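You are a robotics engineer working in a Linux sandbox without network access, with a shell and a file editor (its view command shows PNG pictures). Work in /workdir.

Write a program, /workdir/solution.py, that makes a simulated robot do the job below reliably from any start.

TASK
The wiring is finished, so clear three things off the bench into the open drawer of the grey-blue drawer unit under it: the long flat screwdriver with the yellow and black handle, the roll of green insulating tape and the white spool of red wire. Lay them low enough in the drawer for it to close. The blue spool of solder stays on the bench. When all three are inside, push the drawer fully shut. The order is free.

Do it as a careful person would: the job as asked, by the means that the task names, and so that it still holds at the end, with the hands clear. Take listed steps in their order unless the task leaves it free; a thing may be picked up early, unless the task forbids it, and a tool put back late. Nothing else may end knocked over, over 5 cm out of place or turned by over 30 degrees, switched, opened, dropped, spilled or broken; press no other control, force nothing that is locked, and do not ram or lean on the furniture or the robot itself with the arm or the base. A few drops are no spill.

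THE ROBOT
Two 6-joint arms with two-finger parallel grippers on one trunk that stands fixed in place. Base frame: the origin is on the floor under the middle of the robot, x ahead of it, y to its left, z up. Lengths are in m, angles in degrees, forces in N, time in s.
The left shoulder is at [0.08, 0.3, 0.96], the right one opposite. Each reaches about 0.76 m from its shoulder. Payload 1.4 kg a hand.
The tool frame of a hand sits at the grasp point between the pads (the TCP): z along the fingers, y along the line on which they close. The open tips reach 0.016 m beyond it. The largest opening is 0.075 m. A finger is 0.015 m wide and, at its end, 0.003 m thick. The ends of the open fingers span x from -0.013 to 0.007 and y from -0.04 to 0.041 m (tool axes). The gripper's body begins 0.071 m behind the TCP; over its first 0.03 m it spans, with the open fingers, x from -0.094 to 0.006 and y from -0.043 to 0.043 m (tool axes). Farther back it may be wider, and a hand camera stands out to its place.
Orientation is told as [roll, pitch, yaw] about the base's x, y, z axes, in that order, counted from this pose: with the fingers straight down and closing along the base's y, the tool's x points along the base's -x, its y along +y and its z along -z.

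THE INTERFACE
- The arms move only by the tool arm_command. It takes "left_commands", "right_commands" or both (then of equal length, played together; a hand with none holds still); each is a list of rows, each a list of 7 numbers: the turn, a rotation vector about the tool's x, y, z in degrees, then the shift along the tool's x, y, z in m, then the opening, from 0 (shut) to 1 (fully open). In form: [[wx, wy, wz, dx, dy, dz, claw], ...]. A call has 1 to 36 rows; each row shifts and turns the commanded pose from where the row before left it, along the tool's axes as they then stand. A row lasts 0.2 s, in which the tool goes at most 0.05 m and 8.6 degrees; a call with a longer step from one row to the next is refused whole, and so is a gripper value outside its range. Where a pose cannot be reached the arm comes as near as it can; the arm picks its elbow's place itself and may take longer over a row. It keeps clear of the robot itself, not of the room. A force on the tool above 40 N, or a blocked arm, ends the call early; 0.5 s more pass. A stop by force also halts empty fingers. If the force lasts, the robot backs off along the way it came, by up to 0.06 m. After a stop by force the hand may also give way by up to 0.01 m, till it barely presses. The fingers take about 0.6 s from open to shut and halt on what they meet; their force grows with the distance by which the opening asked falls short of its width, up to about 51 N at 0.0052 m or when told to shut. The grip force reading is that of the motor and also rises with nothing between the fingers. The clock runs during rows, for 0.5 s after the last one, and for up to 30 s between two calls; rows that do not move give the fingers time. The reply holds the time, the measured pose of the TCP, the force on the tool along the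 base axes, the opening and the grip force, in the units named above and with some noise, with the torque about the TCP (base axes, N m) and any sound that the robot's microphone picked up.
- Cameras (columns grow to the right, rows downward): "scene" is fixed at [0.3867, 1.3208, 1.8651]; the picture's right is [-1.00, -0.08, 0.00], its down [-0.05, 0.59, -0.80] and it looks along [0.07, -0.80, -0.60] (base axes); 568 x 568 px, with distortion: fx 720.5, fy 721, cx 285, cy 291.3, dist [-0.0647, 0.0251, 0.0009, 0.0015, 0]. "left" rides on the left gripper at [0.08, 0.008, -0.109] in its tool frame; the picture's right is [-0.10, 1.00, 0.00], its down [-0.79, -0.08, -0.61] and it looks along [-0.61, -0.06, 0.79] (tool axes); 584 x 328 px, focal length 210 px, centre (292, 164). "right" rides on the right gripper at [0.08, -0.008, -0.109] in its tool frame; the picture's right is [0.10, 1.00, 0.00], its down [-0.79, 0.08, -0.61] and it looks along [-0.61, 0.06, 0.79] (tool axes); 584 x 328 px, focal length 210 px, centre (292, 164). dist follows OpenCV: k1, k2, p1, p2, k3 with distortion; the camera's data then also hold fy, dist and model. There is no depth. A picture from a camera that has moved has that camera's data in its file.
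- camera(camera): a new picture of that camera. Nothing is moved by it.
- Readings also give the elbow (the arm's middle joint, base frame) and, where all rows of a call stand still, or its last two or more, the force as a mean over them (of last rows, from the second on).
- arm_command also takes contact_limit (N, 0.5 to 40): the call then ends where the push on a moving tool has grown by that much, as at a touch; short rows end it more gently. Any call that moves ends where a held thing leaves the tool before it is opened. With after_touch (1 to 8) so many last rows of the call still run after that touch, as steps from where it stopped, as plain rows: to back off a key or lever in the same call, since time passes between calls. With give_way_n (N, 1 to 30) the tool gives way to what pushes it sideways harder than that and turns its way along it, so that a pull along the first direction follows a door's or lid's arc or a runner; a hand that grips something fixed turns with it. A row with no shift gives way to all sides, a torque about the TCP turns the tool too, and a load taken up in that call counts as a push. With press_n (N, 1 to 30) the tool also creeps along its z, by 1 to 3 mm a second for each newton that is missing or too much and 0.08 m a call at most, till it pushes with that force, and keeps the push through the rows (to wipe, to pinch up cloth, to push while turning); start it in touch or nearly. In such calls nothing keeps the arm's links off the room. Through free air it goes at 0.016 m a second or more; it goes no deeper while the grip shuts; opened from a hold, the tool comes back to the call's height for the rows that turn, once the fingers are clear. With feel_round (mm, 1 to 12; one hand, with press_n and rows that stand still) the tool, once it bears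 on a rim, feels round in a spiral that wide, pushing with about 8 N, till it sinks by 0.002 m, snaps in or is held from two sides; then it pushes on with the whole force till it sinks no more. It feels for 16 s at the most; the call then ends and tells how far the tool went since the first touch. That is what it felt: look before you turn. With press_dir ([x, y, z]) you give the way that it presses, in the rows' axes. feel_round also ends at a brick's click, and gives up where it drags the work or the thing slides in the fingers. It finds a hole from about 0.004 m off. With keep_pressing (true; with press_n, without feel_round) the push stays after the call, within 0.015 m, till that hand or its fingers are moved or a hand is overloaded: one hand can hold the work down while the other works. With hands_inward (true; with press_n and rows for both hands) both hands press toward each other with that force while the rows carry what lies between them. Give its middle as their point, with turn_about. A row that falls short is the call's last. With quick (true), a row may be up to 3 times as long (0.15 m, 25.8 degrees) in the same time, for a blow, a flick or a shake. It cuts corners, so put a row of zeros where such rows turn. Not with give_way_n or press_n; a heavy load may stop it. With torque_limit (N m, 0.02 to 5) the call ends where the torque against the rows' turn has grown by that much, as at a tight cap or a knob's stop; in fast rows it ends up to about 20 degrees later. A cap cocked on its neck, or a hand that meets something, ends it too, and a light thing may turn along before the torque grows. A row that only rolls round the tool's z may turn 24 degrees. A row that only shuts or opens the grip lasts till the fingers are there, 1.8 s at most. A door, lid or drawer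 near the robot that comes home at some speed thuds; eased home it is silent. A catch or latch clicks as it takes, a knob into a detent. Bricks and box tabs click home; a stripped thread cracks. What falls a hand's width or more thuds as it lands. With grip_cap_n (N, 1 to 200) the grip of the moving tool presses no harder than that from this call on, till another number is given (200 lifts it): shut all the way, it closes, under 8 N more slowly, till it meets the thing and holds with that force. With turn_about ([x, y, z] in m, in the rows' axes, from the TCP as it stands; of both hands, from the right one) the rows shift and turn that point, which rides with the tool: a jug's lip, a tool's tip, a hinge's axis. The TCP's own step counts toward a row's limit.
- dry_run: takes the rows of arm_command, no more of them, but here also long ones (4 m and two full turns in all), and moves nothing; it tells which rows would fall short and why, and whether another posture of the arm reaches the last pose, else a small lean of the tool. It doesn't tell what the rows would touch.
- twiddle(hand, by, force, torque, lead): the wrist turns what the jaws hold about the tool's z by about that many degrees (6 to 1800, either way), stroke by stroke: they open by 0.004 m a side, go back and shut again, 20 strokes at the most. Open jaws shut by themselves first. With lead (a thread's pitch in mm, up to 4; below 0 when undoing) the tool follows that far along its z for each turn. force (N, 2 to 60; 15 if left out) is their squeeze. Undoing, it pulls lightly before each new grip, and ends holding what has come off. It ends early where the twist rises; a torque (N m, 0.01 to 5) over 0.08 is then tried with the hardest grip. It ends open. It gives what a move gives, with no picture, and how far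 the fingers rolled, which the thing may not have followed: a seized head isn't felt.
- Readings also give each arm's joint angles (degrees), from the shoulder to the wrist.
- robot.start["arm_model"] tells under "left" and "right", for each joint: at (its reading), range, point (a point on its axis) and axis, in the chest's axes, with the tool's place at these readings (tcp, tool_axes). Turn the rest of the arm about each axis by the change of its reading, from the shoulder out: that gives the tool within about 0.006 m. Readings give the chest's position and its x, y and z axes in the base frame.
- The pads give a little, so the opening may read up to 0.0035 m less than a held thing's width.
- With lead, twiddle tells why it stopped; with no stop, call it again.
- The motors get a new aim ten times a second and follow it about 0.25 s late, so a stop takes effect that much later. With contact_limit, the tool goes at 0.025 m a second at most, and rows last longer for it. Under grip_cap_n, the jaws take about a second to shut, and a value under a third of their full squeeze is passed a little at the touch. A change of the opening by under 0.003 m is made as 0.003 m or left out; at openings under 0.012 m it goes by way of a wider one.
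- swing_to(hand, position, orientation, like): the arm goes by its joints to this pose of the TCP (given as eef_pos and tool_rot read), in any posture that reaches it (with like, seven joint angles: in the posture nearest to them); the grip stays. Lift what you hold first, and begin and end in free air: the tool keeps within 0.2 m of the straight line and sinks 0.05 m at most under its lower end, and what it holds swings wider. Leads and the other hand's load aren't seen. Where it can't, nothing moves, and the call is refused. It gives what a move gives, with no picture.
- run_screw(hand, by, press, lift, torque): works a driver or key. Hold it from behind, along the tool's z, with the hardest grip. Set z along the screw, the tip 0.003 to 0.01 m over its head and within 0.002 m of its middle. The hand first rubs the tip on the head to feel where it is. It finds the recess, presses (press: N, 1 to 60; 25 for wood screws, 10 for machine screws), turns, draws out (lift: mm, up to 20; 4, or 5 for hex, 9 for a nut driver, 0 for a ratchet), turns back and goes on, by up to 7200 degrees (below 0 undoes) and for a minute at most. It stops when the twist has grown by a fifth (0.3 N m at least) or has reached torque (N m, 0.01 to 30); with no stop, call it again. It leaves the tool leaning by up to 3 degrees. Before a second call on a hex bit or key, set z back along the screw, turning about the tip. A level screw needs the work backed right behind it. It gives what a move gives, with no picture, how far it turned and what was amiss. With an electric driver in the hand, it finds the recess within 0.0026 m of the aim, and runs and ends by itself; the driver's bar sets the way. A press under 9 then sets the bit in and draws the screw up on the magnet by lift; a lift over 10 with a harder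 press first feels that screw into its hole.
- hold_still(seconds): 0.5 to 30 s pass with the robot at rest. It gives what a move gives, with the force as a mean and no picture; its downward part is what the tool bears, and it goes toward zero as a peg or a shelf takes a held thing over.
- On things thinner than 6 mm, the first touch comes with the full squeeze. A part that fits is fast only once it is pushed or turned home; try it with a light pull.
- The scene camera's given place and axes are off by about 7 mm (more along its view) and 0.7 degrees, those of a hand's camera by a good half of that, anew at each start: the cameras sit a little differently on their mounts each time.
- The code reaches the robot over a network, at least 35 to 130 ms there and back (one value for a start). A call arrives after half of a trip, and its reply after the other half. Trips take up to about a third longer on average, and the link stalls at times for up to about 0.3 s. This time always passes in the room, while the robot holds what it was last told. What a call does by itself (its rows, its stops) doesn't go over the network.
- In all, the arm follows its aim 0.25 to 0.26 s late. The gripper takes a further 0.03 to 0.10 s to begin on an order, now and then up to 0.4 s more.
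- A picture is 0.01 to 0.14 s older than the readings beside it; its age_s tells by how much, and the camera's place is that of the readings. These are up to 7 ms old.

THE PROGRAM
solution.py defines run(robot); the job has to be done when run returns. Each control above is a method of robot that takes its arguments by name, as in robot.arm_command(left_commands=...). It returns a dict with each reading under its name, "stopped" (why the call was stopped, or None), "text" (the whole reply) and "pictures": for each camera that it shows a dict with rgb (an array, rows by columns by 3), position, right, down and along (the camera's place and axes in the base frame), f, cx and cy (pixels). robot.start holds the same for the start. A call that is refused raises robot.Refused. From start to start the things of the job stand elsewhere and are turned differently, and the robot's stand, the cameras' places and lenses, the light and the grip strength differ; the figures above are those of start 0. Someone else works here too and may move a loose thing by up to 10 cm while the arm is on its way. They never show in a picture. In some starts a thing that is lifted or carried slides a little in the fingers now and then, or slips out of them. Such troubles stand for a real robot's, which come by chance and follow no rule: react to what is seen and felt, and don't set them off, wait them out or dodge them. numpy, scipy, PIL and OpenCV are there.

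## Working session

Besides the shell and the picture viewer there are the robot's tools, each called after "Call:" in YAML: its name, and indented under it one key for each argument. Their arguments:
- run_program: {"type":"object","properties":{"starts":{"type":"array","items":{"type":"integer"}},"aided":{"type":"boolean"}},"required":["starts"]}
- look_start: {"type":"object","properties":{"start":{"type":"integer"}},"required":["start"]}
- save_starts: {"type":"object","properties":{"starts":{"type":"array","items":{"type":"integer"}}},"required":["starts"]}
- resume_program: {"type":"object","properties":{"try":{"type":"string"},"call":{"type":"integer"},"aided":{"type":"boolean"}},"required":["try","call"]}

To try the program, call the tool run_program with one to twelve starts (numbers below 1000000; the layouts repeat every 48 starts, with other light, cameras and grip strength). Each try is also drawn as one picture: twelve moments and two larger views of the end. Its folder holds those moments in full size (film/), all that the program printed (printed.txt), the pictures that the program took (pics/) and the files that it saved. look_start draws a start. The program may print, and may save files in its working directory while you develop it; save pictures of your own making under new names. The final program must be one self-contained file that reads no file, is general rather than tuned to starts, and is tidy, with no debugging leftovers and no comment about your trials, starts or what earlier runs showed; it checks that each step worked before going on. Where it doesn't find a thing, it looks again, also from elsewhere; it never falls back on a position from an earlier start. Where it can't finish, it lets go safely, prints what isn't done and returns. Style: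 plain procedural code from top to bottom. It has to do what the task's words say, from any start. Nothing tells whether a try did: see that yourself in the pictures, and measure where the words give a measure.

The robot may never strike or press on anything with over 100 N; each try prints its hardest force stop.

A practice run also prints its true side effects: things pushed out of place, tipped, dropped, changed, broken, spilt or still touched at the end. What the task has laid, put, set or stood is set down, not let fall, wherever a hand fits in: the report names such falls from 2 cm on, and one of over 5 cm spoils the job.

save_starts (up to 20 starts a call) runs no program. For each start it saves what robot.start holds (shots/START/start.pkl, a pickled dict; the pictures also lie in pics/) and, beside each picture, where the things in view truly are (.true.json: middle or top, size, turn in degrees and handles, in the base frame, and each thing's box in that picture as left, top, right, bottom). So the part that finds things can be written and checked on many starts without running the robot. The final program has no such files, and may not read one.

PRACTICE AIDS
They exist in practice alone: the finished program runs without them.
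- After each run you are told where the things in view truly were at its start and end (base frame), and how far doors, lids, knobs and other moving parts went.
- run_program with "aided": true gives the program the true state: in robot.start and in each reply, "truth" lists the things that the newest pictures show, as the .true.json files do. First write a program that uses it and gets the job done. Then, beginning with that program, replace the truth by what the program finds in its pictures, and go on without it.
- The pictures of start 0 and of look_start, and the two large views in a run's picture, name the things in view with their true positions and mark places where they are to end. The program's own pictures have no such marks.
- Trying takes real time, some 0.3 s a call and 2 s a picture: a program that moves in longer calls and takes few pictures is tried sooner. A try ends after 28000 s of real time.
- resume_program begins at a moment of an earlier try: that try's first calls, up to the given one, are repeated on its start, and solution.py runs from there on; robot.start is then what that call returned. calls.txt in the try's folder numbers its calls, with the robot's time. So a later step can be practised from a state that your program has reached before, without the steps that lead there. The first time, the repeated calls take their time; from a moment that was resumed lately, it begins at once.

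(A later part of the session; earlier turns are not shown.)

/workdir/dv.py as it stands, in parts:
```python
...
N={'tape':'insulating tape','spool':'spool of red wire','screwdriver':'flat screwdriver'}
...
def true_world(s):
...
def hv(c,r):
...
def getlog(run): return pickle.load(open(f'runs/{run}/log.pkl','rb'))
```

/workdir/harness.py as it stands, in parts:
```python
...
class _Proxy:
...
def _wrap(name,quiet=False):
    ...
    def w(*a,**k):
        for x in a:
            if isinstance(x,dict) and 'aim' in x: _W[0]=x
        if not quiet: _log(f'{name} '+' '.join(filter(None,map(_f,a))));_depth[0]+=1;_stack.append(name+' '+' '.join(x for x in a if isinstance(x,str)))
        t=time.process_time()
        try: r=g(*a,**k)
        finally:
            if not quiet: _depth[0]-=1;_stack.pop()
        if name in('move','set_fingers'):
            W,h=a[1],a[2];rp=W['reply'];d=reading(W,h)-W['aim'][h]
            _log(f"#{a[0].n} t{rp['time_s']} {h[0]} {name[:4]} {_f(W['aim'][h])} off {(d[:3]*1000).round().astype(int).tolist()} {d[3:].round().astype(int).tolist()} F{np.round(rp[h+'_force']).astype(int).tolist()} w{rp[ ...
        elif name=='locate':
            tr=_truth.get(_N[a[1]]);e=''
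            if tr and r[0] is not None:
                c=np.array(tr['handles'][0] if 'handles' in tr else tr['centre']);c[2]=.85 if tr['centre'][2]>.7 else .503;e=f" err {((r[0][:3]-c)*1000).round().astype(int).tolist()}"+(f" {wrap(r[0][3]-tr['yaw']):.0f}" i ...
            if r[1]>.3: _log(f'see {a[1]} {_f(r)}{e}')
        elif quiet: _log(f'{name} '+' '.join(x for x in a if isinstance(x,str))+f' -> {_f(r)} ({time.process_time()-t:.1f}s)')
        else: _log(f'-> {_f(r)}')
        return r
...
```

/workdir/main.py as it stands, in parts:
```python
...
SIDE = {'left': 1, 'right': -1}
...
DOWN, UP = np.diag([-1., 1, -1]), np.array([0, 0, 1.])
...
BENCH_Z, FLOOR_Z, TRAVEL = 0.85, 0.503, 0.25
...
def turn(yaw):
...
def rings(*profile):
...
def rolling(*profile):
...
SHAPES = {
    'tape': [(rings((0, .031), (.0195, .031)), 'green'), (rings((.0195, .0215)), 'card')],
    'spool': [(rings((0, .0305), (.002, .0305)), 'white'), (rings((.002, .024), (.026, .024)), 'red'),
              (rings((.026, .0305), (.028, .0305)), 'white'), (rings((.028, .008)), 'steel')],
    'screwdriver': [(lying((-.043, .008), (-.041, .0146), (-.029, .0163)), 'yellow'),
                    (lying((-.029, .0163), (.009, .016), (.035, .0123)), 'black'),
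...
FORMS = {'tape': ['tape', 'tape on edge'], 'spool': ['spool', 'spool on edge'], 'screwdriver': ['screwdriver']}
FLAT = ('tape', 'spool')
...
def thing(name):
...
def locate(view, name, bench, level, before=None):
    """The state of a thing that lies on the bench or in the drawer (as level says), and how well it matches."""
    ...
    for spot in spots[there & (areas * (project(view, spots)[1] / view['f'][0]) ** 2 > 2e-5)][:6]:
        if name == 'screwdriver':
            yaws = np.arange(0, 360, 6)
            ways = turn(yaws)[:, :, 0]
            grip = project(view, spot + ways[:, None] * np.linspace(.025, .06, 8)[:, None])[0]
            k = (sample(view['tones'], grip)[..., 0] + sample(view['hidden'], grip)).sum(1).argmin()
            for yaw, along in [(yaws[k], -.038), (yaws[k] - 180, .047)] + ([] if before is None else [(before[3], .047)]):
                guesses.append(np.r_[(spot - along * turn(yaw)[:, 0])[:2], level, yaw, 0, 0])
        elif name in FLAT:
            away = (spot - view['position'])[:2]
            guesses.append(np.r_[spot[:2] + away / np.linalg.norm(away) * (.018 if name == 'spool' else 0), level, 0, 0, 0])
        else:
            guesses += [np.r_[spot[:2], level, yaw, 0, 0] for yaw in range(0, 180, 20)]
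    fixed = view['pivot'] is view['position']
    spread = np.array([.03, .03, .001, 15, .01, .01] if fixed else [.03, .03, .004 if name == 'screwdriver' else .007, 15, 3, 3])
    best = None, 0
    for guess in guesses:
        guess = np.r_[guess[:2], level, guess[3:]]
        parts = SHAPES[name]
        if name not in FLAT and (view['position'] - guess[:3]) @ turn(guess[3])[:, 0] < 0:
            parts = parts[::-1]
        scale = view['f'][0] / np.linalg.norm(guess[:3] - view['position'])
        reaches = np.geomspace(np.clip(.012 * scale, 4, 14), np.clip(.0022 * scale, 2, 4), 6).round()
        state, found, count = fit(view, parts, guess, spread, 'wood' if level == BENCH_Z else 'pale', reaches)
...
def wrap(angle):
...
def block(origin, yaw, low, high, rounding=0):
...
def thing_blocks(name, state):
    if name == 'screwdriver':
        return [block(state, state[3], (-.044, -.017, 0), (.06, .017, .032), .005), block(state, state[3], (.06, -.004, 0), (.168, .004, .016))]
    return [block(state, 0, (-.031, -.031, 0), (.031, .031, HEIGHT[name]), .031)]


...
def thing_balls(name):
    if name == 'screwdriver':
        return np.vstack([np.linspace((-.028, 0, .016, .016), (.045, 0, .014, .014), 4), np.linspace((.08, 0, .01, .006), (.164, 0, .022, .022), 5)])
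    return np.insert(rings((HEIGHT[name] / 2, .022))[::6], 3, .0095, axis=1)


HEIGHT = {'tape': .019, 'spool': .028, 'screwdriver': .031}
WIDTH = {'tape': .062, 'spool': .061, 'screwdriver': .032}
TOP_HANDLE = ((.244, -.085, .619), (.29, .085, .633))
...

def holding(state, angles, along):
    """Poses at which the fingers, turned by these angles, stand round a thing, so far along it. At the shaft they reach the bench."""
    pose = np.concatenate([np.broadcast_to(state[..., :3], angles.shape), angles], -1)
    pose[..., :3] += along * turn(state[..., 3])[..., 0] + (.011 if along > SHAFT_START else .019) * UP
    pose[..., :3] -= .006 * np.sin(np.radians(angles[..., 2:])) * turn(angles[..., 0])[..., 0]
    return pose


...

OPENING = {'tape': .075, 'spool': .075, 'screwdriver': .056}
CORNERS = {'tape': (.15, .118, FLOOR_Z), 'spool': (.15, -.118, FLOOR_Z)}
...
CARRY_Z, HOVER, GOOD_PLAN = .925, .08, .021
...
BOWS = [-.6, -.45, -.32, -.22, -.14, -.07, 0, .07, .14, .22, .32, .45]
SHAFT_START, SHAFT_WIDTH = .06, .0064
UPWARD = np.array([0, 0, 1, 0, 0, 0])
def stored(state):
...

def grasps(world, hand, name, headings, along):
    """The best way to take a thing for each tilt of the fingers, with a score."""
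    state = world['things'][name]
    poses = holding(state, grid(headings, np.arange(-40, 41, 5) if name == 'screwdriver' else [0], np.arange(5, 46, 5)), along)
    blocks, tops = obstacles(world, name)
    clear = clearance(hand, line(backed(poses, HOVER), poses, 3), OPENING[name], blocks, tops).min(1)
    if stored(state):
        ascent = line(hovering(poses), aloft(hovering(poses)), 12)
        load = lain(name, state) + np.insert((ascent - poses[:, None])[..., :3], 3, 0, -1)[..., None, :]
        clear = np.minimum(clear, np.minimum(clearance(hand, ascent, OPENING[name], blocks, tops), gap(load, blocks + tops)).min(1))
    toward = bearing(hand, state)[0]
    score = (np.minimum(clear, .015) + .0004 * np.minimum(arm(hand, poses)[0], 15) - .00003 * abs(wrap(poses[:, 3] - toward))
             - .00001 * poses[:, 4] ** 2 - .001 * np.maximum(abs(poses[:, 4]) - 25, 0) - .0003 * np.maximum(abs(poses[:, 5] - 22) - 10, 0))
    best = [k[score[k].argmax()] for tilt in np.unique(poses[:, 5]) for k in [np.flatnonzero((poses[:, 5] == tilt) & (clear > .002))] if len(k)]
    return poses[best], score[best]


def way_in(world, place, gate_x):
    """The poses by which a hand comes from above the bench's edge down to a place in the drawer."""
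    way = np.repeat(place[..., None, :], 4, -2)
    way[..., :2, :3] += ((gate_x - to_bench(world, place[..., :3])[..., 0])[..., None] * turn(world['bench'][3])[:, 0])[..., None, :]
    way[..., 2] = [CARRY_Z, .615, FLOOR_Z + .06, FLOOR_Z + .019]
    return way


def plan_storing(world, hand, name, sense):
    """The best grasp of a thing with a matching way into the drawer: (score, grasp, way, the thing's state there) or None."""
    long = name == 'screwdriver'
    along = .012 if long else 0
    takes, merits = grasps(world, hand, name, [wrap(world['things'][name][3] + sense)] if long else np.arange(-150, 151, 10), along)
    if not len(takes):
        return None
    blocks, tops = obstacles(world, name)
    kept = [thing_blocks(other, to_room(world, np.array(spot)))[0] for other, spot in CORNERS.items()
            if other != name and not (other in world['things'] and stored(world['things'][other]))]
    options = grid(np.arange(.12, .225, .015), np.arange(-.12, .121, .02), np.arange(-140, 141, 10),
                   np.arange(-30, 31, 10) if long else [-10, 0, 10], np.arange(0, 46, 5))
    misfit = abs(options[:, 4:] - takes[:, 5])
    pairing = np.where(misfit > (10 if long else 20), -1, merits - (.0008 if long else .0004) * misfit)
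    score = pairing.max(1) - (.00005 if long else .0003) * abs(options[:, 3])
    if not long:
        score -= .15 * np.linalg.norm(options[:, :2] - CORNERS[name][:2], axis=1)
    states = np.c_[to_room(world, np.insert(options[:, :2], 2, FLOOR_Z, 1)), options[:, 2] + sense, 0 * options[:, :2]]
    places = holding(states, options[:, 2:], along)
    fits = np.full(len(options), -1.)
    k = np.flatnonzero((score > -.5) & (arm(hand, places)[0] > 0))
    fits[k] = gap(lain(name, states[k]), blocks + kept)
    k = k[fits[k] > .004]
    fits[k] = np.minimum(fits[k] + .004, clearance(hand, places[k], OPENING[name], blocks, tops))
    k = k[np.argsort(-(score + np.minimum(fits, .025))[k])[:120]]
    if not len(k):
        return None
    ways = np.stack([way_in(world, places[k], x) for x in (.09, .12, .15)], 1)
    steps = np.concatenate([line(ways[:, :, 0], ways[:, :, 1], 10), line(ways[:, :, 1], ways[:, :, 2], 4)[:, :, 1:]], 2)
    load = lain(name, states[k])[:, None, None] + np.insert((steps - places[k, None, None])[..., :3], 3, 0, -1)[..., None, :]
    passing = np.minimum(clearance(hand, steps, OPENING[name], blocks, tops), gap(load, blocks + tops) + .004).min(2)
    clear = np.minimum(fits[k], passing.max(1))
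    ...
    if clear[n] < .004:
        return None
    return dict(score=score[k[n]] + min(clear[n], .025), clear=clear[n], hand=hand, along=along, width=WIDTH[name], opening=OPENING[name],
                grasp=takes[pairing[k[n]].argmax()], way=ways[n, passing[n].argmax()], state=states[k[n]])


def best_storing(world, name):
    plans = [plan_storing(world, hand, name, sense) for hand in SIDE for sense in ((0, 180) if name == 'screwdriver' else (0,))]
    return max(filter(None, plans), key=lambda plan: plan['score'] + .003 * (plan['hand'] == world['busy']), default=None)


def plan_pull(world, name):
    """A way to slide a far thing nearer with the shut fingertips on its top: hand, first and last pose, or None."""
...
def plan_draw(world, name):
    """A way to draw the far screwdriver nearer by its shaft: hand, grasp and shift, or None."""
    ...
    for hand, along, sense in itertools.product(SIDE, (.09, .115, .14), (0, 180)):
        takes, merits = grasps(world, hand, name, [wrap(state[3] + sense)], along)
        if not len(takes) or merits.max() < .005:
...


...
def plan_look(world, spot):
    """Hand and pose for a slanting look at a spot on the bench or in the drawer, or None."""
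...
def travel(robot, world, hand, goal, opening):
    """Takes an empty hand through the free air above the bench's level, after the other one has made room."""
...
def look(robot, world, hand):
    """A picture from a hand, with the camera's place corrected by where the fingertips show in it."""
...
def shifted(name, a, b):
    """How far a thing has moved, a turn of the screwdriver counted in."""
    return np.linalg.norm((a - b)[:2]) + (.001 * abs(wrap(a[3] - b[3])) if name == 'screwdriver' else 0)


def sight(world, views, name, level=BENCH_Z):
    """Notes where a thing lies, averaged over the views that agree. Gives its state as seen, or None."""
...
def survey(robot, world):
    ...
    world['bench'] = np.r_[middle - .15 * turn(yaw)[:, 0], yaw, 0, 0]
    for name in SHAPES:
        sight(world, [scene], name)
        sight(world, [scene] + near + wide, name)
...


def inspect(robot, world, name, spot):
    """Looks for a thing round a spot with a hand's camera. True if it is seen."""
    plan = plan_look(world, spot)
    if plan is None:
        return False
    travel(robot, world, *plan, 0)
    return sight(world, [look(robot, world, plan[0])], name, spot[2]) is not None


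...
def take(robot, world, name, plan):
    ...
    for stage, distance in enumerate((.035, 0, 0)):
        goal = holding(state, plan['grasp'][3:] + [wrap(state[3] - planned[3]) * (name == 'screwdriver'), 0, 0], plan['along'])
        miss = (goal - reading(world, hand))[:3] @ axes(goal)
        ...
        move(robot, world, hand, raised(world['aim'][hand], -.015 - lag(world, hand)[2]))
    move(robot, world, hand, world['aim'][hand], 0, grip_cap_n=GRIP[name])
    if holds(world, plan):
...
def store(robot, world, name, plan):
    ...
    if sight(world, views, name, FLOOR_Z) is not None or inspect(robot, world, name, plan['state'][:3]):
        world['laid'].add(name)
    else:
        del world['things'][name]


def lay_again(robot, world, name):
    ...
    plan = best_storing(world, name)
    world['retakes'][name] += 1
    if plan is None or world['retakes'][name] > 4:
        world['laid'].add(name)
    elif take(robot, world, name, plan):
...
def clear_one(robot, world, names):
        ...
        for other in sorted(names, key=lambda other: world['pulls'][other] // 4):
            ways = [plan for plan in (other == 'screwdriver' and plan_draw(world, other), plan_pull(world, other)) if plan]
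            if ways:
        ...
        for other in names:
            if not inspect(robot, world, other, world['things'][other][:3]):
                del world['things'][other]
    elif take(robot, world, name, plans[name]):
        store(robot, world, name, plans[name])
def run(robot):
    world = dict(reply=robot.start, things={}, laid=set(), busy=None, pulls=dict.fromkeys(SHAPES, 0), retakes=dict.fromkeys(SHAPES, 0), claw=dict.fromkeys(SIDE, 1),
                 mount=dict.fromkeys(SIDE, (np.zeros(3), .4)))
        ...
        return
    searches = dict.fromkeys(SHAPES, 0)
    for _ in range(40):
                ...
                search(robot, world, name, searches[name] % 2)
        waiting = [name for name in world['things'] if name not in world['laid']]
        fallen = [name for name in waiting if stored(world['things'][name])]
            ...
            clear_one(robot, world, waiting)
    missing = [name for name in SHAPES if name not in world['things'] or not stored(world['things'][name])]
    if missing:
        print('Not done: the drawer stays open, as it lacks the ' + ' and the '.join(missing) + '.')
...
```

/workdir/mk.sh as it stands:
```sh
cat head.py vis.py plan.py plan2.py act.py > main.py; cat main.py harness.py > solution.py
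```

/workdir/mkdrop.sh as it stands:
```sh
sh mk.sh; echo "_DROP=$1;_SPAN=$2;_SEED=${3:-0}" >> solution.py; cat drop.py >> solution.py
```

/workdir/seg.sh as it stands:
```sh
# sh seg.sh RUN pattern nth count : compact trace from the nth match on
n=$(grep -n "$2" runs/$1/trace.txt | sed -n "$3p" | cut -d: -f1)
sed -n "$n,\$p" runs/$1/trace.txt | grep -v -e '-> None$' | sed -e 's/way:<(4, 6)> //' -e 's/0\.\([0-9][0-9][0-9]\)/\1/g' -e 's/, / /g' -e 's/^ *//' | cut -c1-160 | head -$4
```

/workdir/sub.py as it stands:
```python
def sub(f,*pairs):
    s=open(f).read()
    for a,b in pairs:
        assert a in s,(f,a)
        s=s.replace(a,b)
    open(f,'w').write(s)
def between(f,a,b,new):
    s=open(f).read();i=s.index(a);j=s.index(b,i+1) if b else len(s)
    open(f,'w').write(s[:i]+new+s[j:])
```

View /workdir/pics/a.jpg

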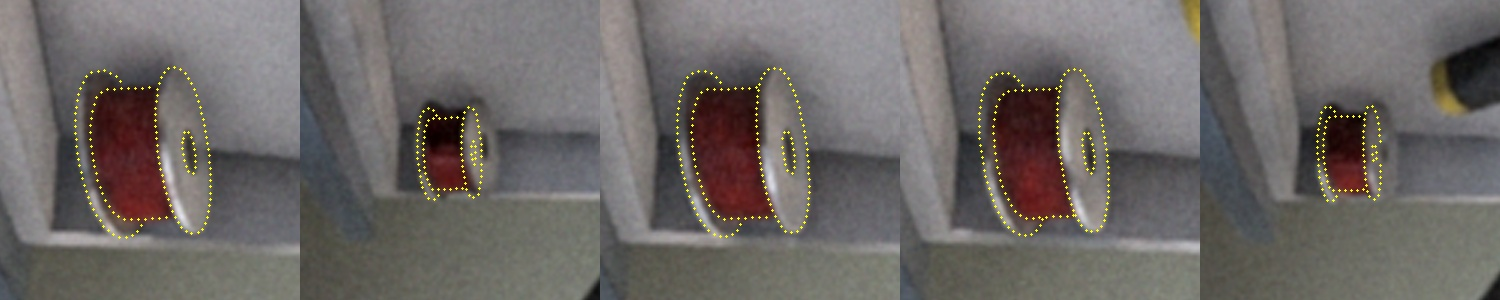

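```bash
cd /workdir && python - <<'E'
from sub import *
sub('plan.py',
("""    return [block(state, 0, (-.031, -.031, 0), (.031, .031, HEIGHT[name]), .031)]
""","""    if name in FLAT:
        return [block(state, 0, (-.031, -.031, 0), (.031, .031, HEIGHT[name]), .031)]
    return [block(state, state[3], (-WIDTH[name] / 2, -.031, 0), (WIDTH[name] / 2, .031, .062))]
"""),
("""    return np.insert(rings((HEIGHT[name] / 2, .022))[::6], 3, .0095, axis=1)
""","""    if name in FLAT:
        return np.insert(rings((HEIGHT[name] / 2, .022))[::6], 3, .0095, axis=1)
    return np.insert(rolling((0, .031 - WIDTH[name] / 2))[::6], 3, WIDTH[name] / 2, axis=1)
"""),
("WIDTH = {'tape': .062, 'spool': .061, 'screwdriver': .032}", "WIDTH = {'tape': .062, 'spool': .061, 'screwdriver': .032, 'tape on edge': .019, 'spool on edge': .028}"),
('''def holding(state, angles, along):
    """Poses at which the fingers, turned by these angles, stand round a thing, so far along it. At the shaft they reach the bench."""''',
'''def holding(state, angles, hold):
    """Poses at which the fingers, turned by these angles, stand round a thing. hold: how far along it and how high."""'''),
("along * turn(state[..., 3])[..., 0] + (.011 if along > SHAFT_START else .019) * UP", "hold[0] * turn(state[..., 3])[..., 0] + hold[1] * UP"),
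("OPENING = {'tape': .075, 'spool': .075, 'screwdriver': .056}", "OPENING = {name: min(width + .024, .075) for name, width in WIDTH.items()}"),
("SHAFT_START, SHAFT_WIDTH = .06, .0064", "SHAFT_WIDTH = .0064"),
("def grasps(world, hand, name, headings, along):", "def grasps(world, hand, name, headings, hold):"),
("np.arange(5, 46, 5)), along)", "np.arange(5, 46, 5)), hold)"),
("way[..., 2] = [CARRY_Z, .615, FLOOR_Z + .06, FLOOR_Z + .019]", "way[..., 2] += [.403, .093, .041, 0]"),
("def plan_storing(world, hand, name, sense):", "def plan_storing(world, hand, name, sense, hold):"),
("""    along = .012 if long else 0
    takes, merits = grasps(world, hand, name, [wrap(world['things'][name][3] + sense)] if long else np.arange(-150, 151, 10), along)
""","""    headings = np.arange(-150, 151, 10) if name in FLAT else [wrap(world['things'][name][3] + sense)]
    takes, merits = grasps(world, hand, name, headings, hold)
"""),
("if other != name and not", "if other != thing(name) and not"),
("CORNERS[name][:2]", "CORNERS[thing(name)][:2]"),
("options[:, 2] + sense, 0", "options[:, 2] - sense, 0"),
("options[:, 2:], along)", "options[:, 2:], hold)"),
("along=along", "hold=hold"),
("""    plans = [plan_storing(world, hand, name, sense) for hand in SIDE for sense in ((0, 180) if name == 'screwdriver' else (0,))]
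""","""    if name in FLAT:
        senses, holds = [0], [(0, .019)]
    elif name == 'screwdriver':
        senses, holds = [0, 180], [(.012, .019)]
    else:
        senses, holds = [90, -90], [(0, .05), (0, .062)]
    plans = [plan_storing(world, hand, name, sense, hold) for hand, sense, hold in itertools.product(SIDE, senses, holds)]
"""))
sub('plan2.py',
("[wrap(state[3] + sense)], along)", "[wrap(state[3] + sense)], (along, .011))"),
("along=along", "hold=(along, .011)"))
sub('act.py',
("if name == 'screwdriver' else 0)\n", "if name not in FLAT else 0)\n"),
("""    for name in SHAPES:
        sight(world, [scene], name)""","""    for name in FORMS:
        sight(world, [scene], name)"""),
('''    """Looks for a thing round a spot with a hand's camera. True if it is seen."""
    plan = plan_look(world, spot)
    if plan is None:
        return False
    travel(robot, world, *plan, 0)
    return sight(world, [look(robot, world, plan[0])], name, spot[2]) is not None
''','''    """Looks for a thing round a spot with a hand's camera. True if it is seen, flat or on edge; else it is forgotten."""
    plan, form, state = plan_look(world, spot), name, None
    if plan:
        travel(robot, world, *plan, 0)
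        view = look(robot, world, plan[0])
        form = max(FORMS[thing(name)], key=lambda form: locate(view, form, world['bench'], spot[2], world['things'].get(form))[1])
        state = sight(world, [view], form, spot[2])
    if state is None or form != name:
        world['things'].pop(name, None)
    return state is not None
'''),
("* (name == 'screwdriver'), 0, 0], plan['along'])", "* (name not in FLAT), 0, 0], plan['hold'])"),
("GRIP[name]", "GRIP[thing(name)]"),
("""        world['laid'].add(name)
    else:
        del world['things'][name]
""","""        world['laid'].add(thing(name))
"""),
("""    world['retakes'][name] += 1
    if plan is None or world['retakes'][name] > 4:
        world['laid'].add(name)""","""    world['retakes'][thing(name)] += 1
    if plan is None or world['retakes'][thing(name)] > 6:
        world['laid'].add(thing(name))"""),
("(other == 'screwdriver' and plan_draw(world, other), plan_pull(world, other))", "(other == 'screwdriver' and plan_draw(world, other), other in FORMS and plan_pull(world, other))"),
("""            if not inspect(robot, world, other, world['things'][other][:3]):
                del world['things'][other]
""","""            inspect(robot, world, other, world['things'][other][:3])
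"""),
("retakes=dict.fromkeys(SHAPES, 0)", "retakes=dict.fromkeys(FORMS, 0)"),
("searches = dict.fromkeys(SHAPES, 0)", "searches = dict.fromkeys(FORMS, 0)"),
("""        for name in SHAPES:
            if name not in world['things'] and searches[name] < 4:""","""        for name in FORMS:
            if name not in map(thing, world['things']) and searches[name] < 4:"""),
("if name not in world['laid']]", "if thing(name) not in world['laid']]"),
("""    missing = [name for name in SHAPES if name not in world['things'] or not stored(world['things'][name])]
""","""    inside = [thing(name) for name, state in world['things'].items() if stored(state)]
    missing = [name for name in FORMS if name not in inside]
"""))
sub('harness.py', ("_N[a[1]]", "_N[thing(a[1])]"))
E
sh mk.sh; grep -n "along" main.py | cut -c1-150; cat > t37.py <<'E'
from dv import *
import sys
n=bad=0
for run in sorted(glob.glob('runs/01[5-9]_*'))[int(sys.argv[1])::2]:
    s=int(run.split('start')[1]);w=true_world(s)
    try: L=getlog(run[5:])
    except Exception: continue
    for k,(t,c,r) in enumerate(L):
        if c=='scene' or not(k%5==1 or 'inspect' in t): continue
        v=hv(c,r)
        for name in FLAT:
            tr=[x for x in r['truth'] if x['name']==N[name]]
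            if tr and tr[0]['tilt']>30: continue
            for level in(.85,.503):
                f=[locate(v,m,w['bench'],level)[1] for m in FORMS[name]];n+=1
                if f[1]>f[0] and f[1]>.45: bad+=1;print(run[5:],k,t[:22],name,level,np.round(f,2),tr and round(tr[0]['centre'][2],2))
print(n,bad)
E
(timeout 500 python t37.py 0 > o0.txt & timeout 500 python t37.py 1 > o1.txt; wait); tail -n 25 o0.txt o1.txt
```

```text
88:                axes=np.array([picture['right'], picture['down'], picture['along']]),
142:    """How far along each normal the expected change of tone lies, and how clear it is (0 to 1)."""
247:            for yaw, along in [(yaws[k], -.038), (yaws[k] - 180, .047)] + ([] if before is None else [(before[3], .047)]):
248:                guesses.append(np.r_[(spot - along * turn(yaw)[:, 0])[:2], level, yaw, 0, 0])
396:    """Poses at which the fingers, turned by these angles, stand round a thing. hold: how far along it and how high."""
565:    for hand, along, sense in itertools.product(SIDE, (.09, .115, .14), (0, 180)):
566:        takes, merits = grasps(world, hand, name, [wrap(state[3] + sense)], (along, .011))
571:        score = merits.max() + np.minimum(clear, .02) - .4 * np.maximum(far, .58) - .04 * np.linalg.norm(shifts, axis=1) - .05 * along
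575:            best = dict(score=score[k], hand=hand, hold=(along, .011), width=SHAFT_WIDTH, opening=.044, grasp=grasp, shift=shifts[k])
==> o0.txt <==
672 0

==> o1.txt <==
640 0
```

```bash
cd /workdir && sh mkdrop.sh "['spool','screwdriver']" "(.7,.99)" && tail -15 solution.py | head -3
```

```text
_DROP=['spool','screwdriver'];_SPAN=(.7,.99);_SEED=0

# forced drops, to exercise the recovery
```

Call:
run_program:
  starts: [149,151,157,161,163,165,167,168]
  aided: true

```text
start 149: the program ran to its end; ended at 371 s after 191 calls; force stops 0; side effects: spool red was dropped, not set down; flat screwdriver was dropped, not set down; picture: runs/021_start149/film.png
truly, at the start (base frame, m): flat screwdriver middle [0.681, -0.105, 0.865], turned -18.0 degrees; second drawer inside top [0.548, -0.07, 0.503], turned -90.0 degrees; insulating tape middle [0.629, 0.262, 0.859], turned 18.0 degrees; spool of red wire middle [0.739, -0.327, 0.864], turned 129.0 degrees; second drawer middle [0.491, -0.07, 0.511], slid to 0.25 (shut 0.0, open 0.395); new brass piezo disc middle [0.805, 0.17, 0.85], turned -90.0 degrees
truly, at the end (base frame, m): flat screwdriver middle [0.685, -0.053, 0.518], turned 48.0 degrees; spool of red wire middle [0.678, -0.181, 0.517], turned 5.0 degrees; second drawer middle [0.741, -0.07, 0.511], slid to -0.0 (shut 0.0, open 0.395)
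truly, parts that move: second drawer slides from 0 (shut) to 395 (open) mm: 250 at the start, -0 to 250 on the way, -0 at the end; top drawer slides from 0 (shut) to 395 (open) mm: 0 at the start, 0 to 0 on the way, 0 at the end; third drawer slides from 0 (shut) to 395 (open) mm: 0 at the start, 0 to 0 on the way, 0 at the end; bottom drawer slides from 0 (shut) to 395 (open) mm: 0 at the start, 0 to 0 on the way, 0 at the end; glue gun trigger turns from 0 (shut) to 24 (open) degrees: -0 at the start, -0 to -0 on the way, -0 at the end; amplifier gain knob turns from 0 (shut) to 270 (open) degrees: 0 at the start, 0 to 0 on the way, 0 at the end; fume fan switch turns from -12 (shut) to 12 (open) degrees: -12 at the start, -12 to -12 on the way, -12 at the end

start 151: the program ran to its end; ended at 289 s after 144 calls; force stops 0; side effects: flat screwdriver was dropped, not set down; spool red was dropped, not set down; picture: runs/021_start151/film.png
truly, at the start (base frame, m): flat screwdriver middle [0.609, 0.003, 0.865], turned -15.0 degrees; second drawer inside top [0.548, -0.07, 0.503], turned -90.0 degrees; insulating tape middle [0.64, 0.233, 0.859], turned -48.0 degrees; spool of red wire middle [0.59, -0.329, 0.864], turned -112.0 degrees; second drawer middle [0.491, -0.07, 0.511], slid to 0.25 (shut 0.0, open 0.395); new brass piezo disc middle [0.805, 0.17, 0.85], turned -90.0 degrees
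truly, at the end (base frame, m): flat screwdriver middle [0.652, -0.088, 0.51], turned -71.0 degrees; insulating tape middle [0.684, 0.022, 0.512], turned -156.0 degrees; spool of red wire middle [0.649, -0.194, 0.517], turned -16.0 degrees; second drawer middle [0.741, -0.07, 0.511], slid to -0.0 (shut 0.0, open 0.395)
truly, parts that move: second drawer slides from 0 (shut) to 395 (open) mm: 250 at the start, -0 to 250.3 on the way, -0 at the end; glue gun trigger turns from 0 (shut) to 24 (open) degrees: -0 at the start, -0 to -0 on the way, -0 at the end; top drawer slides from 0 (shut) to 395 (open) mm: 0 at the start, 0 to 0 on the way, 0 at the end; amplifier power key slides from 0 (shut) to 1 (open) mm: -0 at the start, -0 to -0 on the way, -0 at the end; third drawer slides from 0 (shut) to 395 (open) mm: 0 at the start, 0 to 0 on the way, 0 at the end; amplifier gain knob turns from 0 (shut) to 270 (open) degrees: 0 at the start, 0 to 0 on the way, 0 at the end; bottom drawer slides from 0 (shut) to 395 (open) mm: 0 at the start, 0 to 0 on the way, 0 at the end

start 157: the program ran to its end; ended at 344 s after 185 calls; force stops 0; side effects: flat screwdriver was dropped, not set down; spool red was dropped, not set down; picture: runs/021_start157/film.png
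truly, at the start (base frame, m): flat screwdriver middle [0.642, -0.026, 0.865], turned -50.0 degrees; second drawer inside top [0.548, -0.02, 0.503], turned -90.0 degrees; insulating tape middle [0.729, 0.324, 0.859], turned 121.0 degrees; spool of red wire middle [0.621, -0.3, 0.864], turned 45.0 degrees; second drawer middle [0.491, -0.02, 0.511], slid to 0.25 (shut 0.0, open 0.395); new brass piezo disc middle [0.805, 0.22, 0.85], turned -90.0 degrees
truly, at the end (base frame, m): spool of red wire middle [0.638, -0.156, 0.517], turned 106.0 degrees; second drawer middle [0.741, -0.02, 0.511], slid to -0.0 (shut 0.0, open 0.395)
truly, parts that move: second drawer slides from 0 (shut) to 395 (open) mm: 250 at the start, -0 to 251.7 on the way, -0 at the end; glue gun trigger turns from 0 (shut) to 24 (open) degrees: -0 at the start, -0 to -0 on the way, -0 at the end; top drawer slides from 0 (shut) to 395 (open) mm: 0 at the start, 0 to 0 on the way, 0 at the end; amplifier gain knob turns from 0 (shut) to 270 (open) degrees: 0 at the start, 0 to 0 on the way, 0 at the end; third drawer slides from 0 (shut) to 395 (open) mm: 0 at the start, 0 to 0 on the way, 0 at the end; fume fan switch turns from -12 (shut) to 12 (open) degrees: -12 at the start, -12 to -12 on the way, -12 at the end; bottom drawer slides from 0 (shut) to 395 (open) mm: 0 at the start, 0 to 0 on the way, 0 at the end

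start 161: the program ran to its end; ended at 324 s after 169 calls; force stops 0; side effects: spool red was dropped, not set down; flat screwdriver was dropped, not set down; picture: runs/021_start161/film.png
truly, at the start (base frame, m): flat screwdriver middle [0.496, -0.022, 0.865], turned -83.0 degrees; second drawer inside top [0.498, -0.07, 0.503], turned -90.0 degrees; insulating tape middle [0.671, 0.176, 0.859], turned -23.0 degrees; spool of red wire middle [0.713, -0.179, 0.864], turned -148.0 degrees; second drawer middle [0.441, -0.07, 0.511], slid to 0.25 (shut 0.0, open 0.395); new brass piezo disc middle [0.755, 0.17, 0.85], turned -90.0 degrees; glue stick in the gun middle [0.842, -0.275, 0.865], turned -170.0 degrees
truly, at the end (base frame, m): flat screwdriver middle [0.695, -0.085, 0.518], turned -84.0 degrees; spool of red wire middle [0.594, -0.182, 0.517], turned -73.0 degrees; second drawer middle [0.691, -0.07, 0.511], slid to -0.0 (shut 0.0, open 0.395)
truly, parts that move: second drawer slides from 0 (shut) to 395 (open) mm: 250 at the start, 0 to 250 on the way, -0 at the end; top drawer slides from 0 (shut) to 395 (open) mm: 0 at the start, 0 to 0 on the way, 0 at the end; glue gun trigger turns from 0 (shut) to 24 (open) degrees: -0 at the start, -0 to -0 on the way, -0 at the end; amplifier gain knob turns from 0 (shut) to 270 (open) degrees: 0 at the start, 0 to 0 on the way, 0 at the end; third drawer slides from 0 (shut) to 395 (open) mm: 0 at the start, 0 to 0 on the way, 0 at the end

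start 163: the program ran to its end; ended at 301 s after 149 calls; force stops 0; side effects: flat screwdriver was dropped, not set down; spool red was dropped, not set down; picture: runs/021_start163/film.png
truly, at the start (base frame, m): flat screwdriver middle [0.642, 0.009, 0.865], turned -4.0 degrees; second drawer inside top [0.548, -0.02, 0.503], turned -90.0 degrees; insulating tape middle [0.663, 0.316, 0.859], turned -115.0 degrees; spool of red wire middle [0.693, -0.22, 0.864], turned -38.0 degrees; second drawer middle [0.491, -0.02, 0.511], slid to 0.25 (shut 0.0, open 0.395); new brass piezo disc middle [0.805, 0.22, 0.85], turned -90.0 degrees
truly, at the end (base frame, m): flat screwdriver middle [0.666, -0.029, 0.51], turned 52.0 degrees; spool of red wire middle [0.653, -0.151, 0.517], turned 52.0 degrees; second drawer middle [0.741, -0.02, 0.511], slid to 0.0 (shut 0.0, open 0.395)
truly, parts that move: second drawer slides from 0 (shut) to 395 (open) mm: 250 at the start, 0 to 250 on the way, 0 at the end; top drawer slides from 0 (shut) to 395 (open) mm: 0 at the start, 0 to 0 on the way, 0 at the end; third drawer slides from 0 (shut) to 395 (open) mm: 0 at the start, 0 to 0 on the way, 0 at the end; bottom drawer slides from 0 (shut) to 395 (open) mm: 0 at the start, 0 to 0 on the way, 0 at the end; glue gun trigger turns from 0 (shut) to 24 (open) degrees: -0 at the start, -0 to -0 on the way, -0 at the end; amplifier gain knob turns from 0 (shut) to 270 (open) degrees: 0 at the start, 0 to 0 on the way, 0 at the end; fume fan switch turns from -12 (shut) to 12 (open) degrees: -12 at the start, -12 to -12 on the way, -12 at the end

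start 165: the program ran to its end; ended at 309 s after 160 calls; force stops 0; side effects: flat screwdriver was dropped, not set down; flat screwdriver was let fall 38 cm into its place; picture: runs/021_start165/film.png
truly, at the start (base frame, m): flat screwdriver middle [0.618, 0.009, 0.865], turned -73.0 degrees; second drawer inside top [0.598, -0.07, 0.503], turned -90.0 degrees; insulating tape middle [0.609, 0.296, 0.859], turned 106.0 degrees; spool of red wire middle [0.669, -0.227, 0.864], turned -104.0 degrees; second drawer middle [0.541, -0.07, 0.511], slid to 0.25 (shut 0.0, open 0.395)
truly, at the end (base frame, m): flat screwdriver middle [0.435, -0.094, 0.513], turned -79.0 degrees; second drawer inside top [0.599, -0.07, 0.503], turned -90.0 degrees; insulating tape middle [0.475, 0.048, 0.512], turned 13.0 degrees; spool of red wire middle [0.632, -0.275, 0.864], turned -108.0 degrees; second drawer middle [0.543, -0.07, 0.511], slid to 0.2487 (shut 0.0, open 0.395)
truly, parts that move: second drawer slides from 0 (shut) to 395 (open) mm: 250 at the start, 248.7 to 250 on the way, 248.7 at the end; top drawer slides from 0 (shut) to 395 (open) mm: 0 at the start, 0 to 0 on the way, 0 at the end; third drawer slides from 0 (shut) to 395 (open) mm: 0 at the start, 0 to 0 on the way, 0 at the end; bottom drawer slides from 0 (shut) to 395 (open) mm: 0 at the start, 0 to 0 on the way, 0 at the end; glue gun trigger turns from 0 (shut) to 24 (open) degrees: -0 at the start, -0 to -0 on the way, -0 at the end; amplifier power key slides from 0 (shut) to 1 (open) mm: -0 at the start, -0 to -0 on the way, -0 at the end; fume fan switch turns from -12 (shut) to 12 (open) degrees: -12 at the start, -12 to -12 on the way, -12 at the end
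Not done: the drawer stays open, as it lacks the spool.

start 167: the program ran to its end; ended at 324 s after 149 calls; force stops 0; side effects: flat screwdriver was dropped, not set down; spool red was dropped, not set down; picture: runs/021_start167/film.png
truly, at the start (base frame, m): flat screwdriver middle [0.64, 0.023, 0.865], turned -82.0 degrees; second drawer inside top [0.548, -0.12, 0.503], turned -90.0 degrees; insulating tape middle [0.653, 0.223, 0.859], turned 100.0 degrees; spool of red wire middle [0.664, -0.234, 0.864], turned -100.0 degrees; second drawer middle [0.491, -0.12, 0.511], slid to 0.25 (shut 0.0, open 0.395); new brass piezo disc middle [0.805, 0.12, 0.85], turned -90.0 degrees
truly, at the end (base frame, m): flat screwdriver middle [0.662, -0.16, 0.51], turned -59.0 degrees; spool of red wire middle [0.677, -0.227, 0.532], turned -67.0 degrees; second drawer middle [0.741, -0.12, 0.511], slid to -0.0 (shut 0.0, open 0.395)
truly, parts that move: second drawer slides from 0 (shut) to 395 (open) mm: 250 at the start, 0 to 250 on the way, -0 at the end; top drawer slides from 0 (shut) to 395 (open) mm: 0 at the start, 0 to 0 on the way, 0 at the end; third drawer slides from 0 (shut) to 395 (open) mm: 0 at the start, 0 to 0 on the way, 0 at the end; bottom drawer slides from 0 (shut) to 395 (open) mm: 0 at the start, 0 to 0 on the way, 0 at the end; glue gun trigger turns from 0 (shut) to 24 (open) degrees: -0 at the start, -0 to -0 on the way, -0 at the end; amplifier power key slides from 0 (shut) to 1 (open) mm: -0 at the start, -0 to -0 on the way, -0 at the end; amplifier gain knob turns from 0 (shut) to 270 (open) degrees: 0 at the start, 0 to 0 on the way, 0 at the end

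start 168: the program ran to its end; ended at 499 s after 233 calls; force stops 0; side effects: flat screwdriver was dropped, not set down; spool red was dropped, not set down; picture: runs/021_start168/film.png
truly, at the start (base frame, m): flat screwdriver middle [0.688, -0.11, 0.865], turned -18.0 degrees; second drawer inside top [0.548, -0.07, 0.503], turned -90.0 degrees; insulating tape middle [0.712, 0.12, 0.859], turned -124.0 degrees; spool of red wire middle [0.632, -0.325, 0.864], turned -52.0 degrees; second drawer middle [0.491, -0.07, 0.511], slid to 0.25 (shut 0.0, open 0.395); new brass piezo disc middle [0.805, 0.17, 0.85], turned -90.0 degrees
truly, at the end (base frame, m): flat screwdriver middle [0.702, -0.108, 0.51], turned -48.0 degrees; spool of red wire middle [0.675, -0.177, 0.517], turned 161.0 degrees; second drawer middle [0.741, -0.07, 0.511], slid to -0.0 (shut 0.0, open 0.395)
truly, parts that move: second drawer slides from 0 (shut) to 395 (open) mm: 250 at the start, -0 to 250.2 on the way, -0 at the end; glue gun trigger turns from 0 (shut) to 24 (open) degrees: -0 at the start, -0 to -0 on the way, -0 at the end; top drawer slides from 0 (shut) to 395 (open) mm: 0 at the start, 0 to 0 on the way, 0 at the end; third drawer slides from 0 (shut) to 395 (open) mm: 0 at the start, 0 to 0 on the way, 0 at the end; bottom drawer slides from 0 (shut) to 395 (open) mm: 0 at the start, 0 to 0 on the way, 0 at the end; amplifier gain knob turns from 0 (shut) to 270 (open) degrees: 0 at the start, 0 to 0 on the way, 0 at the end
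```

```bash
cd /workdir && python summ.py 021 | grep -v thud | cut -c1-200; grep -A2 lay_again runs/021_*/trace.txt | grep -e best_storing -e "take" | cut -c6-110
```

```text
149 Tta Sta Tscx Psp Tsp Ssp ?sp Lsp Tsc Ssc~32.4>0.0 ?sc Lsc Dc | ta z512 gap31, sp z517 gap23, sc z518 gap15, bench -8,-3,0
151 Tsp Ssp~57.0>0.0 ?sp Lsp Tta Sta~60.1>0.0 Tscx Tta Sta Tta Sta Tsc Ssc~31.0>0.0 ?sc Lsc Dc | ta z512 gap43, sp z517 gap11, sc z510 gap12, bench 4,-1,-0
      Sta #52 >> ['stopped in row 9 (left hand): the held thing left the tool; the commanded pose is now the measured one']
      Sta #65 >> ['stopped in row 7 (left hand): the held thing left the tool; the commanded pose is now the measured one']
157 Tspx Tsc Ssc~33.4>0.0 ?sc Lsc Pta Tta Sta Psp Tsp Ssp~59.5>0.0 ?sp Lsp Dc | ta z512 gap28, sp z517 gap-1, sc z518 gap23, bench -16,16,-1
161 Tscx Tsc Ssc~31.1>0.0 ?sc Lsc Pta Pta Tta Sta Psp Tsp Ssp~60.3>0.0 ?sp Lsp Dc | ta z512 gap5, sp z517 gap17, sc z518 gap43, bench 2,-4,-1
163 Tta Sta Tspx Tsc Ssc ?sc Lsc Psp Psp Tsp Ssp~59.3>0.0 ?sp Lsp Dc | ta z512 gap36, sp z517 gap3, sc z510 gap2, bench 5,-11,-0
165 Tta Sta Tspx Tsc Ssc~32.9>0.0 ?sc Lsc Psp Isp Isp Isp Isp Isp Isp Isp Isp Isp Isp Isp Isp Isp Isp Isp Isp Isp Isp Isp Isp Isp Isp Isp Isp Isp Isp Isp Isp Isp Isp Isp Isp Isp Isp Isp | ta z512 gap1
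167 Tta Sta Tsp Ssp~57.5>0.0 ?sp Lsp Tsc Ssc ?sc Lsc Dc | ta z512 gap18, sp z532 gap29, sc z510 gap1, bench 2,2,0
168 Tsp Ssp~59.8>0.0 ?sp Lsp Lsp ?sp Lsp Lsp Pta Tta Sta~60.9>59.2 Psc Tsc Ssc~28.0>0.0 ?sc Lsc Dc | ta z512 gap32, sp z517 gap28, sc z510 gap31, bench -2,-7,0
      Lsp #56 >> ['stopped in row 9 (right hand): the held thing left the tool; the commanded pose is now the measured one']
021_start149/trace.txt-  best_storing spool -> {score:0.034 clear:0.019 hand:right hold:(0,0.019) width:0
021_start149/trace.txt-  take spool {score:0.034 clear:0.019 hand:right hold:(0,0.019) width:0.061 openin
021_start149/trace.txt-  best_storing screwdriver -> {score:0.019 clear:0.014 hand:right hold:(0.012,0.01
021_start149/trace.txt-  take screwdriver {score:0.019 clear:0.014 hand:right hold:(0.012,0.019) width:0.
021_start151/trace.txt-  best_storing spool -> None (0.1s)
021_start151/trace.txt-  best_storing screwdriver -> None (0.1s)
021_start157/trace.txt-  best_storing screwdriver -> None (0.1s)
021_start157/trace.txt-  best_storing spool -> {score:0.023 clear:0.009 hand:left hold:(0,0.019) width:0.
021_start157/trace.txt-  take spool {score:0.023 clear:0.009 hand:left hold:(0,0.019) width:0.061 opening
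021_start161/trace.txt-  best_storing screwdriver -> {score:0.035 clear:0.017 hand:left hold:(0.012,0.019
021_start161/trace.txt-  take screwdriver {score:0.035 clear:0.017 hand:left hold:(0.012,0.019) width:0.0
021_start161/trace.txt-  best_storing spool -> None (0.1s)
021_start163/trace.txt-  best_storing screwdriver -> None (0.1s)
021_start163/trace.txt-  best_storing spool -> None (0.1s)
021_start165/trace.txt-  best_storing screwdriver -> None (0.1s)
021_start167/trace.txt-  best_storing spool on edge -> {score:0.035 clear:0.035 hand:right hold:(0,0.062)
021_start167/trace.txt-  take spool on edge {score:0.035 clear:0.035 hand:right hold:(0,0.062) width:0.02
021_start167/trace.txt-  best_storing screwdriver -> None (0.1s)
021_start168/trace.txt-  best_storing spool -> {score:0.021 clear:0.018 hand:right hold:(0,0.019) width:0
021_start168/trace.txt-  take spool {score:0.021 clear:0.018 hand:right hold:(0,0.019) width:0.061 openin
021_start168/trace.txt-  best_storing spool -> {score:0.024 clear:0.019 hand:right hold:(0,0.019) width:0
021_start168/trace.txt-  take spool {score:0.024 clear:0.019 hand:right hold:(0,0.019) width:0.061 openin
021_start168/trace.txt-  best_storing spool -> {score:0.021 clear:0.018 hand:right hold:(0,0.019) width:0
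021_start168/trace.txt-  take spool {score:0.021 clear:0.018 hand:right hold:(0,0.019) width:0.061 openin
021_start168/trace.txt-  best_storing spool -> {score:0.035 clear:0.019 hand:right hold:(0,0.019) width:0
021_start168/trace.txt-  take spool {score:0.035 clear:0.019 hand:right hold:(0,0.019) width:0.061 openin
021_start168/trace.txt-  best_storing screwdriver -> {score:0.023 clear:0.017 hand:right hold:(0.012,0.01
021_start168/trace.txt-  take screwdriver {score:0.023 clear:0.017 hand:right hold:(0.012,0.019) width:0.
```

```bash
cd /workdir && sh seg.sh 021_start165 "lay_again" 1 32 | grep -v " move "; grep "^bench" runs/021_start165/trace.txt | cut -c1-60; grep -B8 lay_again runs/021_start165/trace.txt | grep see;  grep "see tape" runs/021_start165/trace.txt | tail -1
```

```text
lay_again screwdriver
best_storing screwdriver -> None (0.1s)
best_storing spool -> None (0.0s)
plan_pull spool -> {score:-217 hand:right first:[729 -242 887 -85 51 0] last:[625 -280 887 -85 51 0]} (0.7s)
pull_nearer spool {score:-217 hand:right first:[729 -242 887 -85 51 0] last:[625 -280 887 -85 51 0]}
park 
#79 picture 22 right
see spool ([733 -241 853 3 0 2],996) err [0 3 3]
#82 picture 23 right
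see spool ([733 -240 856 1 0 2],981) err [0 4 6]
#89 picture 24 right
see spool ([632 -275 854 0 0 2],987) err [0 0 4]
best_storing spool -> None (0.6s)
plan_pull spool -> None (0.8s)
inspect spool [632 -275 0.85]
#91 picture 25 right
see spool ([632 -272 848 3 1 2],990) err [0 3 -2]
see spool ([632 -272 848 3 1 2],990) err [0 3 -2]
-> True
best_storing spool -> None (0.6s)
bench [0.323 -0.071 0.000 -1 0 0] mount {left:([-0.003, 0.00
    see screwdriver ([0.426 -0.051 0.503 -78 0 0],0.860) err [2, -16, 0] 1 tilt137
    see screwdriver ([0.426 -0.051 0.503 -78 0 0],0.860) err [2, -16, 0] 1 tilt137
  see tape ([0.469 0.022 0.503 -100 1 3],0.845) err [0, -14, 0]
```

```bash
cd /workdir && sh mk.sh; for m in black autopep8 yapf pyflakes pycodestyle; do python -c "import $m" 2>/dev/null && echo has $m; done; wc -l main.py; awk 'length>120' main.py | wc -l; awk 'length>130' main.py | wc -l; python - <<'E'
import ast,re
s=open('main.py').read();t=ast.parse(s)
names=[n.name for n in t.body if isinstance(n,ast.FunctionDef)]+[x.id for n in t.body if isinstance(n,ast.Assign) for tg in n.targets for x in ast.walk(tg) if isinstance(x,ast.Name)]
print([(n) for n in names if len(re.findall(r'\b'+n+r'\b',s))<3])
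print([n.name for n in t.body if isinstance(n,ast.FunctionDef) and not ast.get_docstring(n)])
E
```

```text
988 main.py
60
28
['on_plane', 'hand_view', 'finger_offset', 'rough_furniture', 'thing_balls', 'way_in', 'plan_storing', 'plan_pull', 'plan_draw', 'plan_push', 'plan_look', 'survey', 'search', 'pull_nearer', 'draw_nearer', 'lay_again', 'shut_drawer', 'clear_one', 'run', 'LINK5', 'HAND', 'OFFSET', 'CAMERA', 'DOWN', 'FURNITURE', 'HUES', 'TOP_HANDLE', 'HANDLE', 'TRUNK', 'BACK_OF_BENCH', 'GRIP', 'GOOD_PLAN', 'PRESS_SPOTS', 'SHAFT_WIDTH']
['base', 'turn', 'box_points', 'rings', 'lying', 'rolling', 'thing', 'prepare', 'project', 'on_plane', 'sample', 'finger', 'hand_view', 'finger_offset', 'fit_furniture', 'wrap', 'block', 'thing_blocks', 'thing_balls', 'grid', 'raised', 'backed', 'hovering', 'to_room', 'to_bench', 'line', 'stored', 'best_storing', 'reading', 'resting', 'park', 'overview', 'holds', 'run']
```

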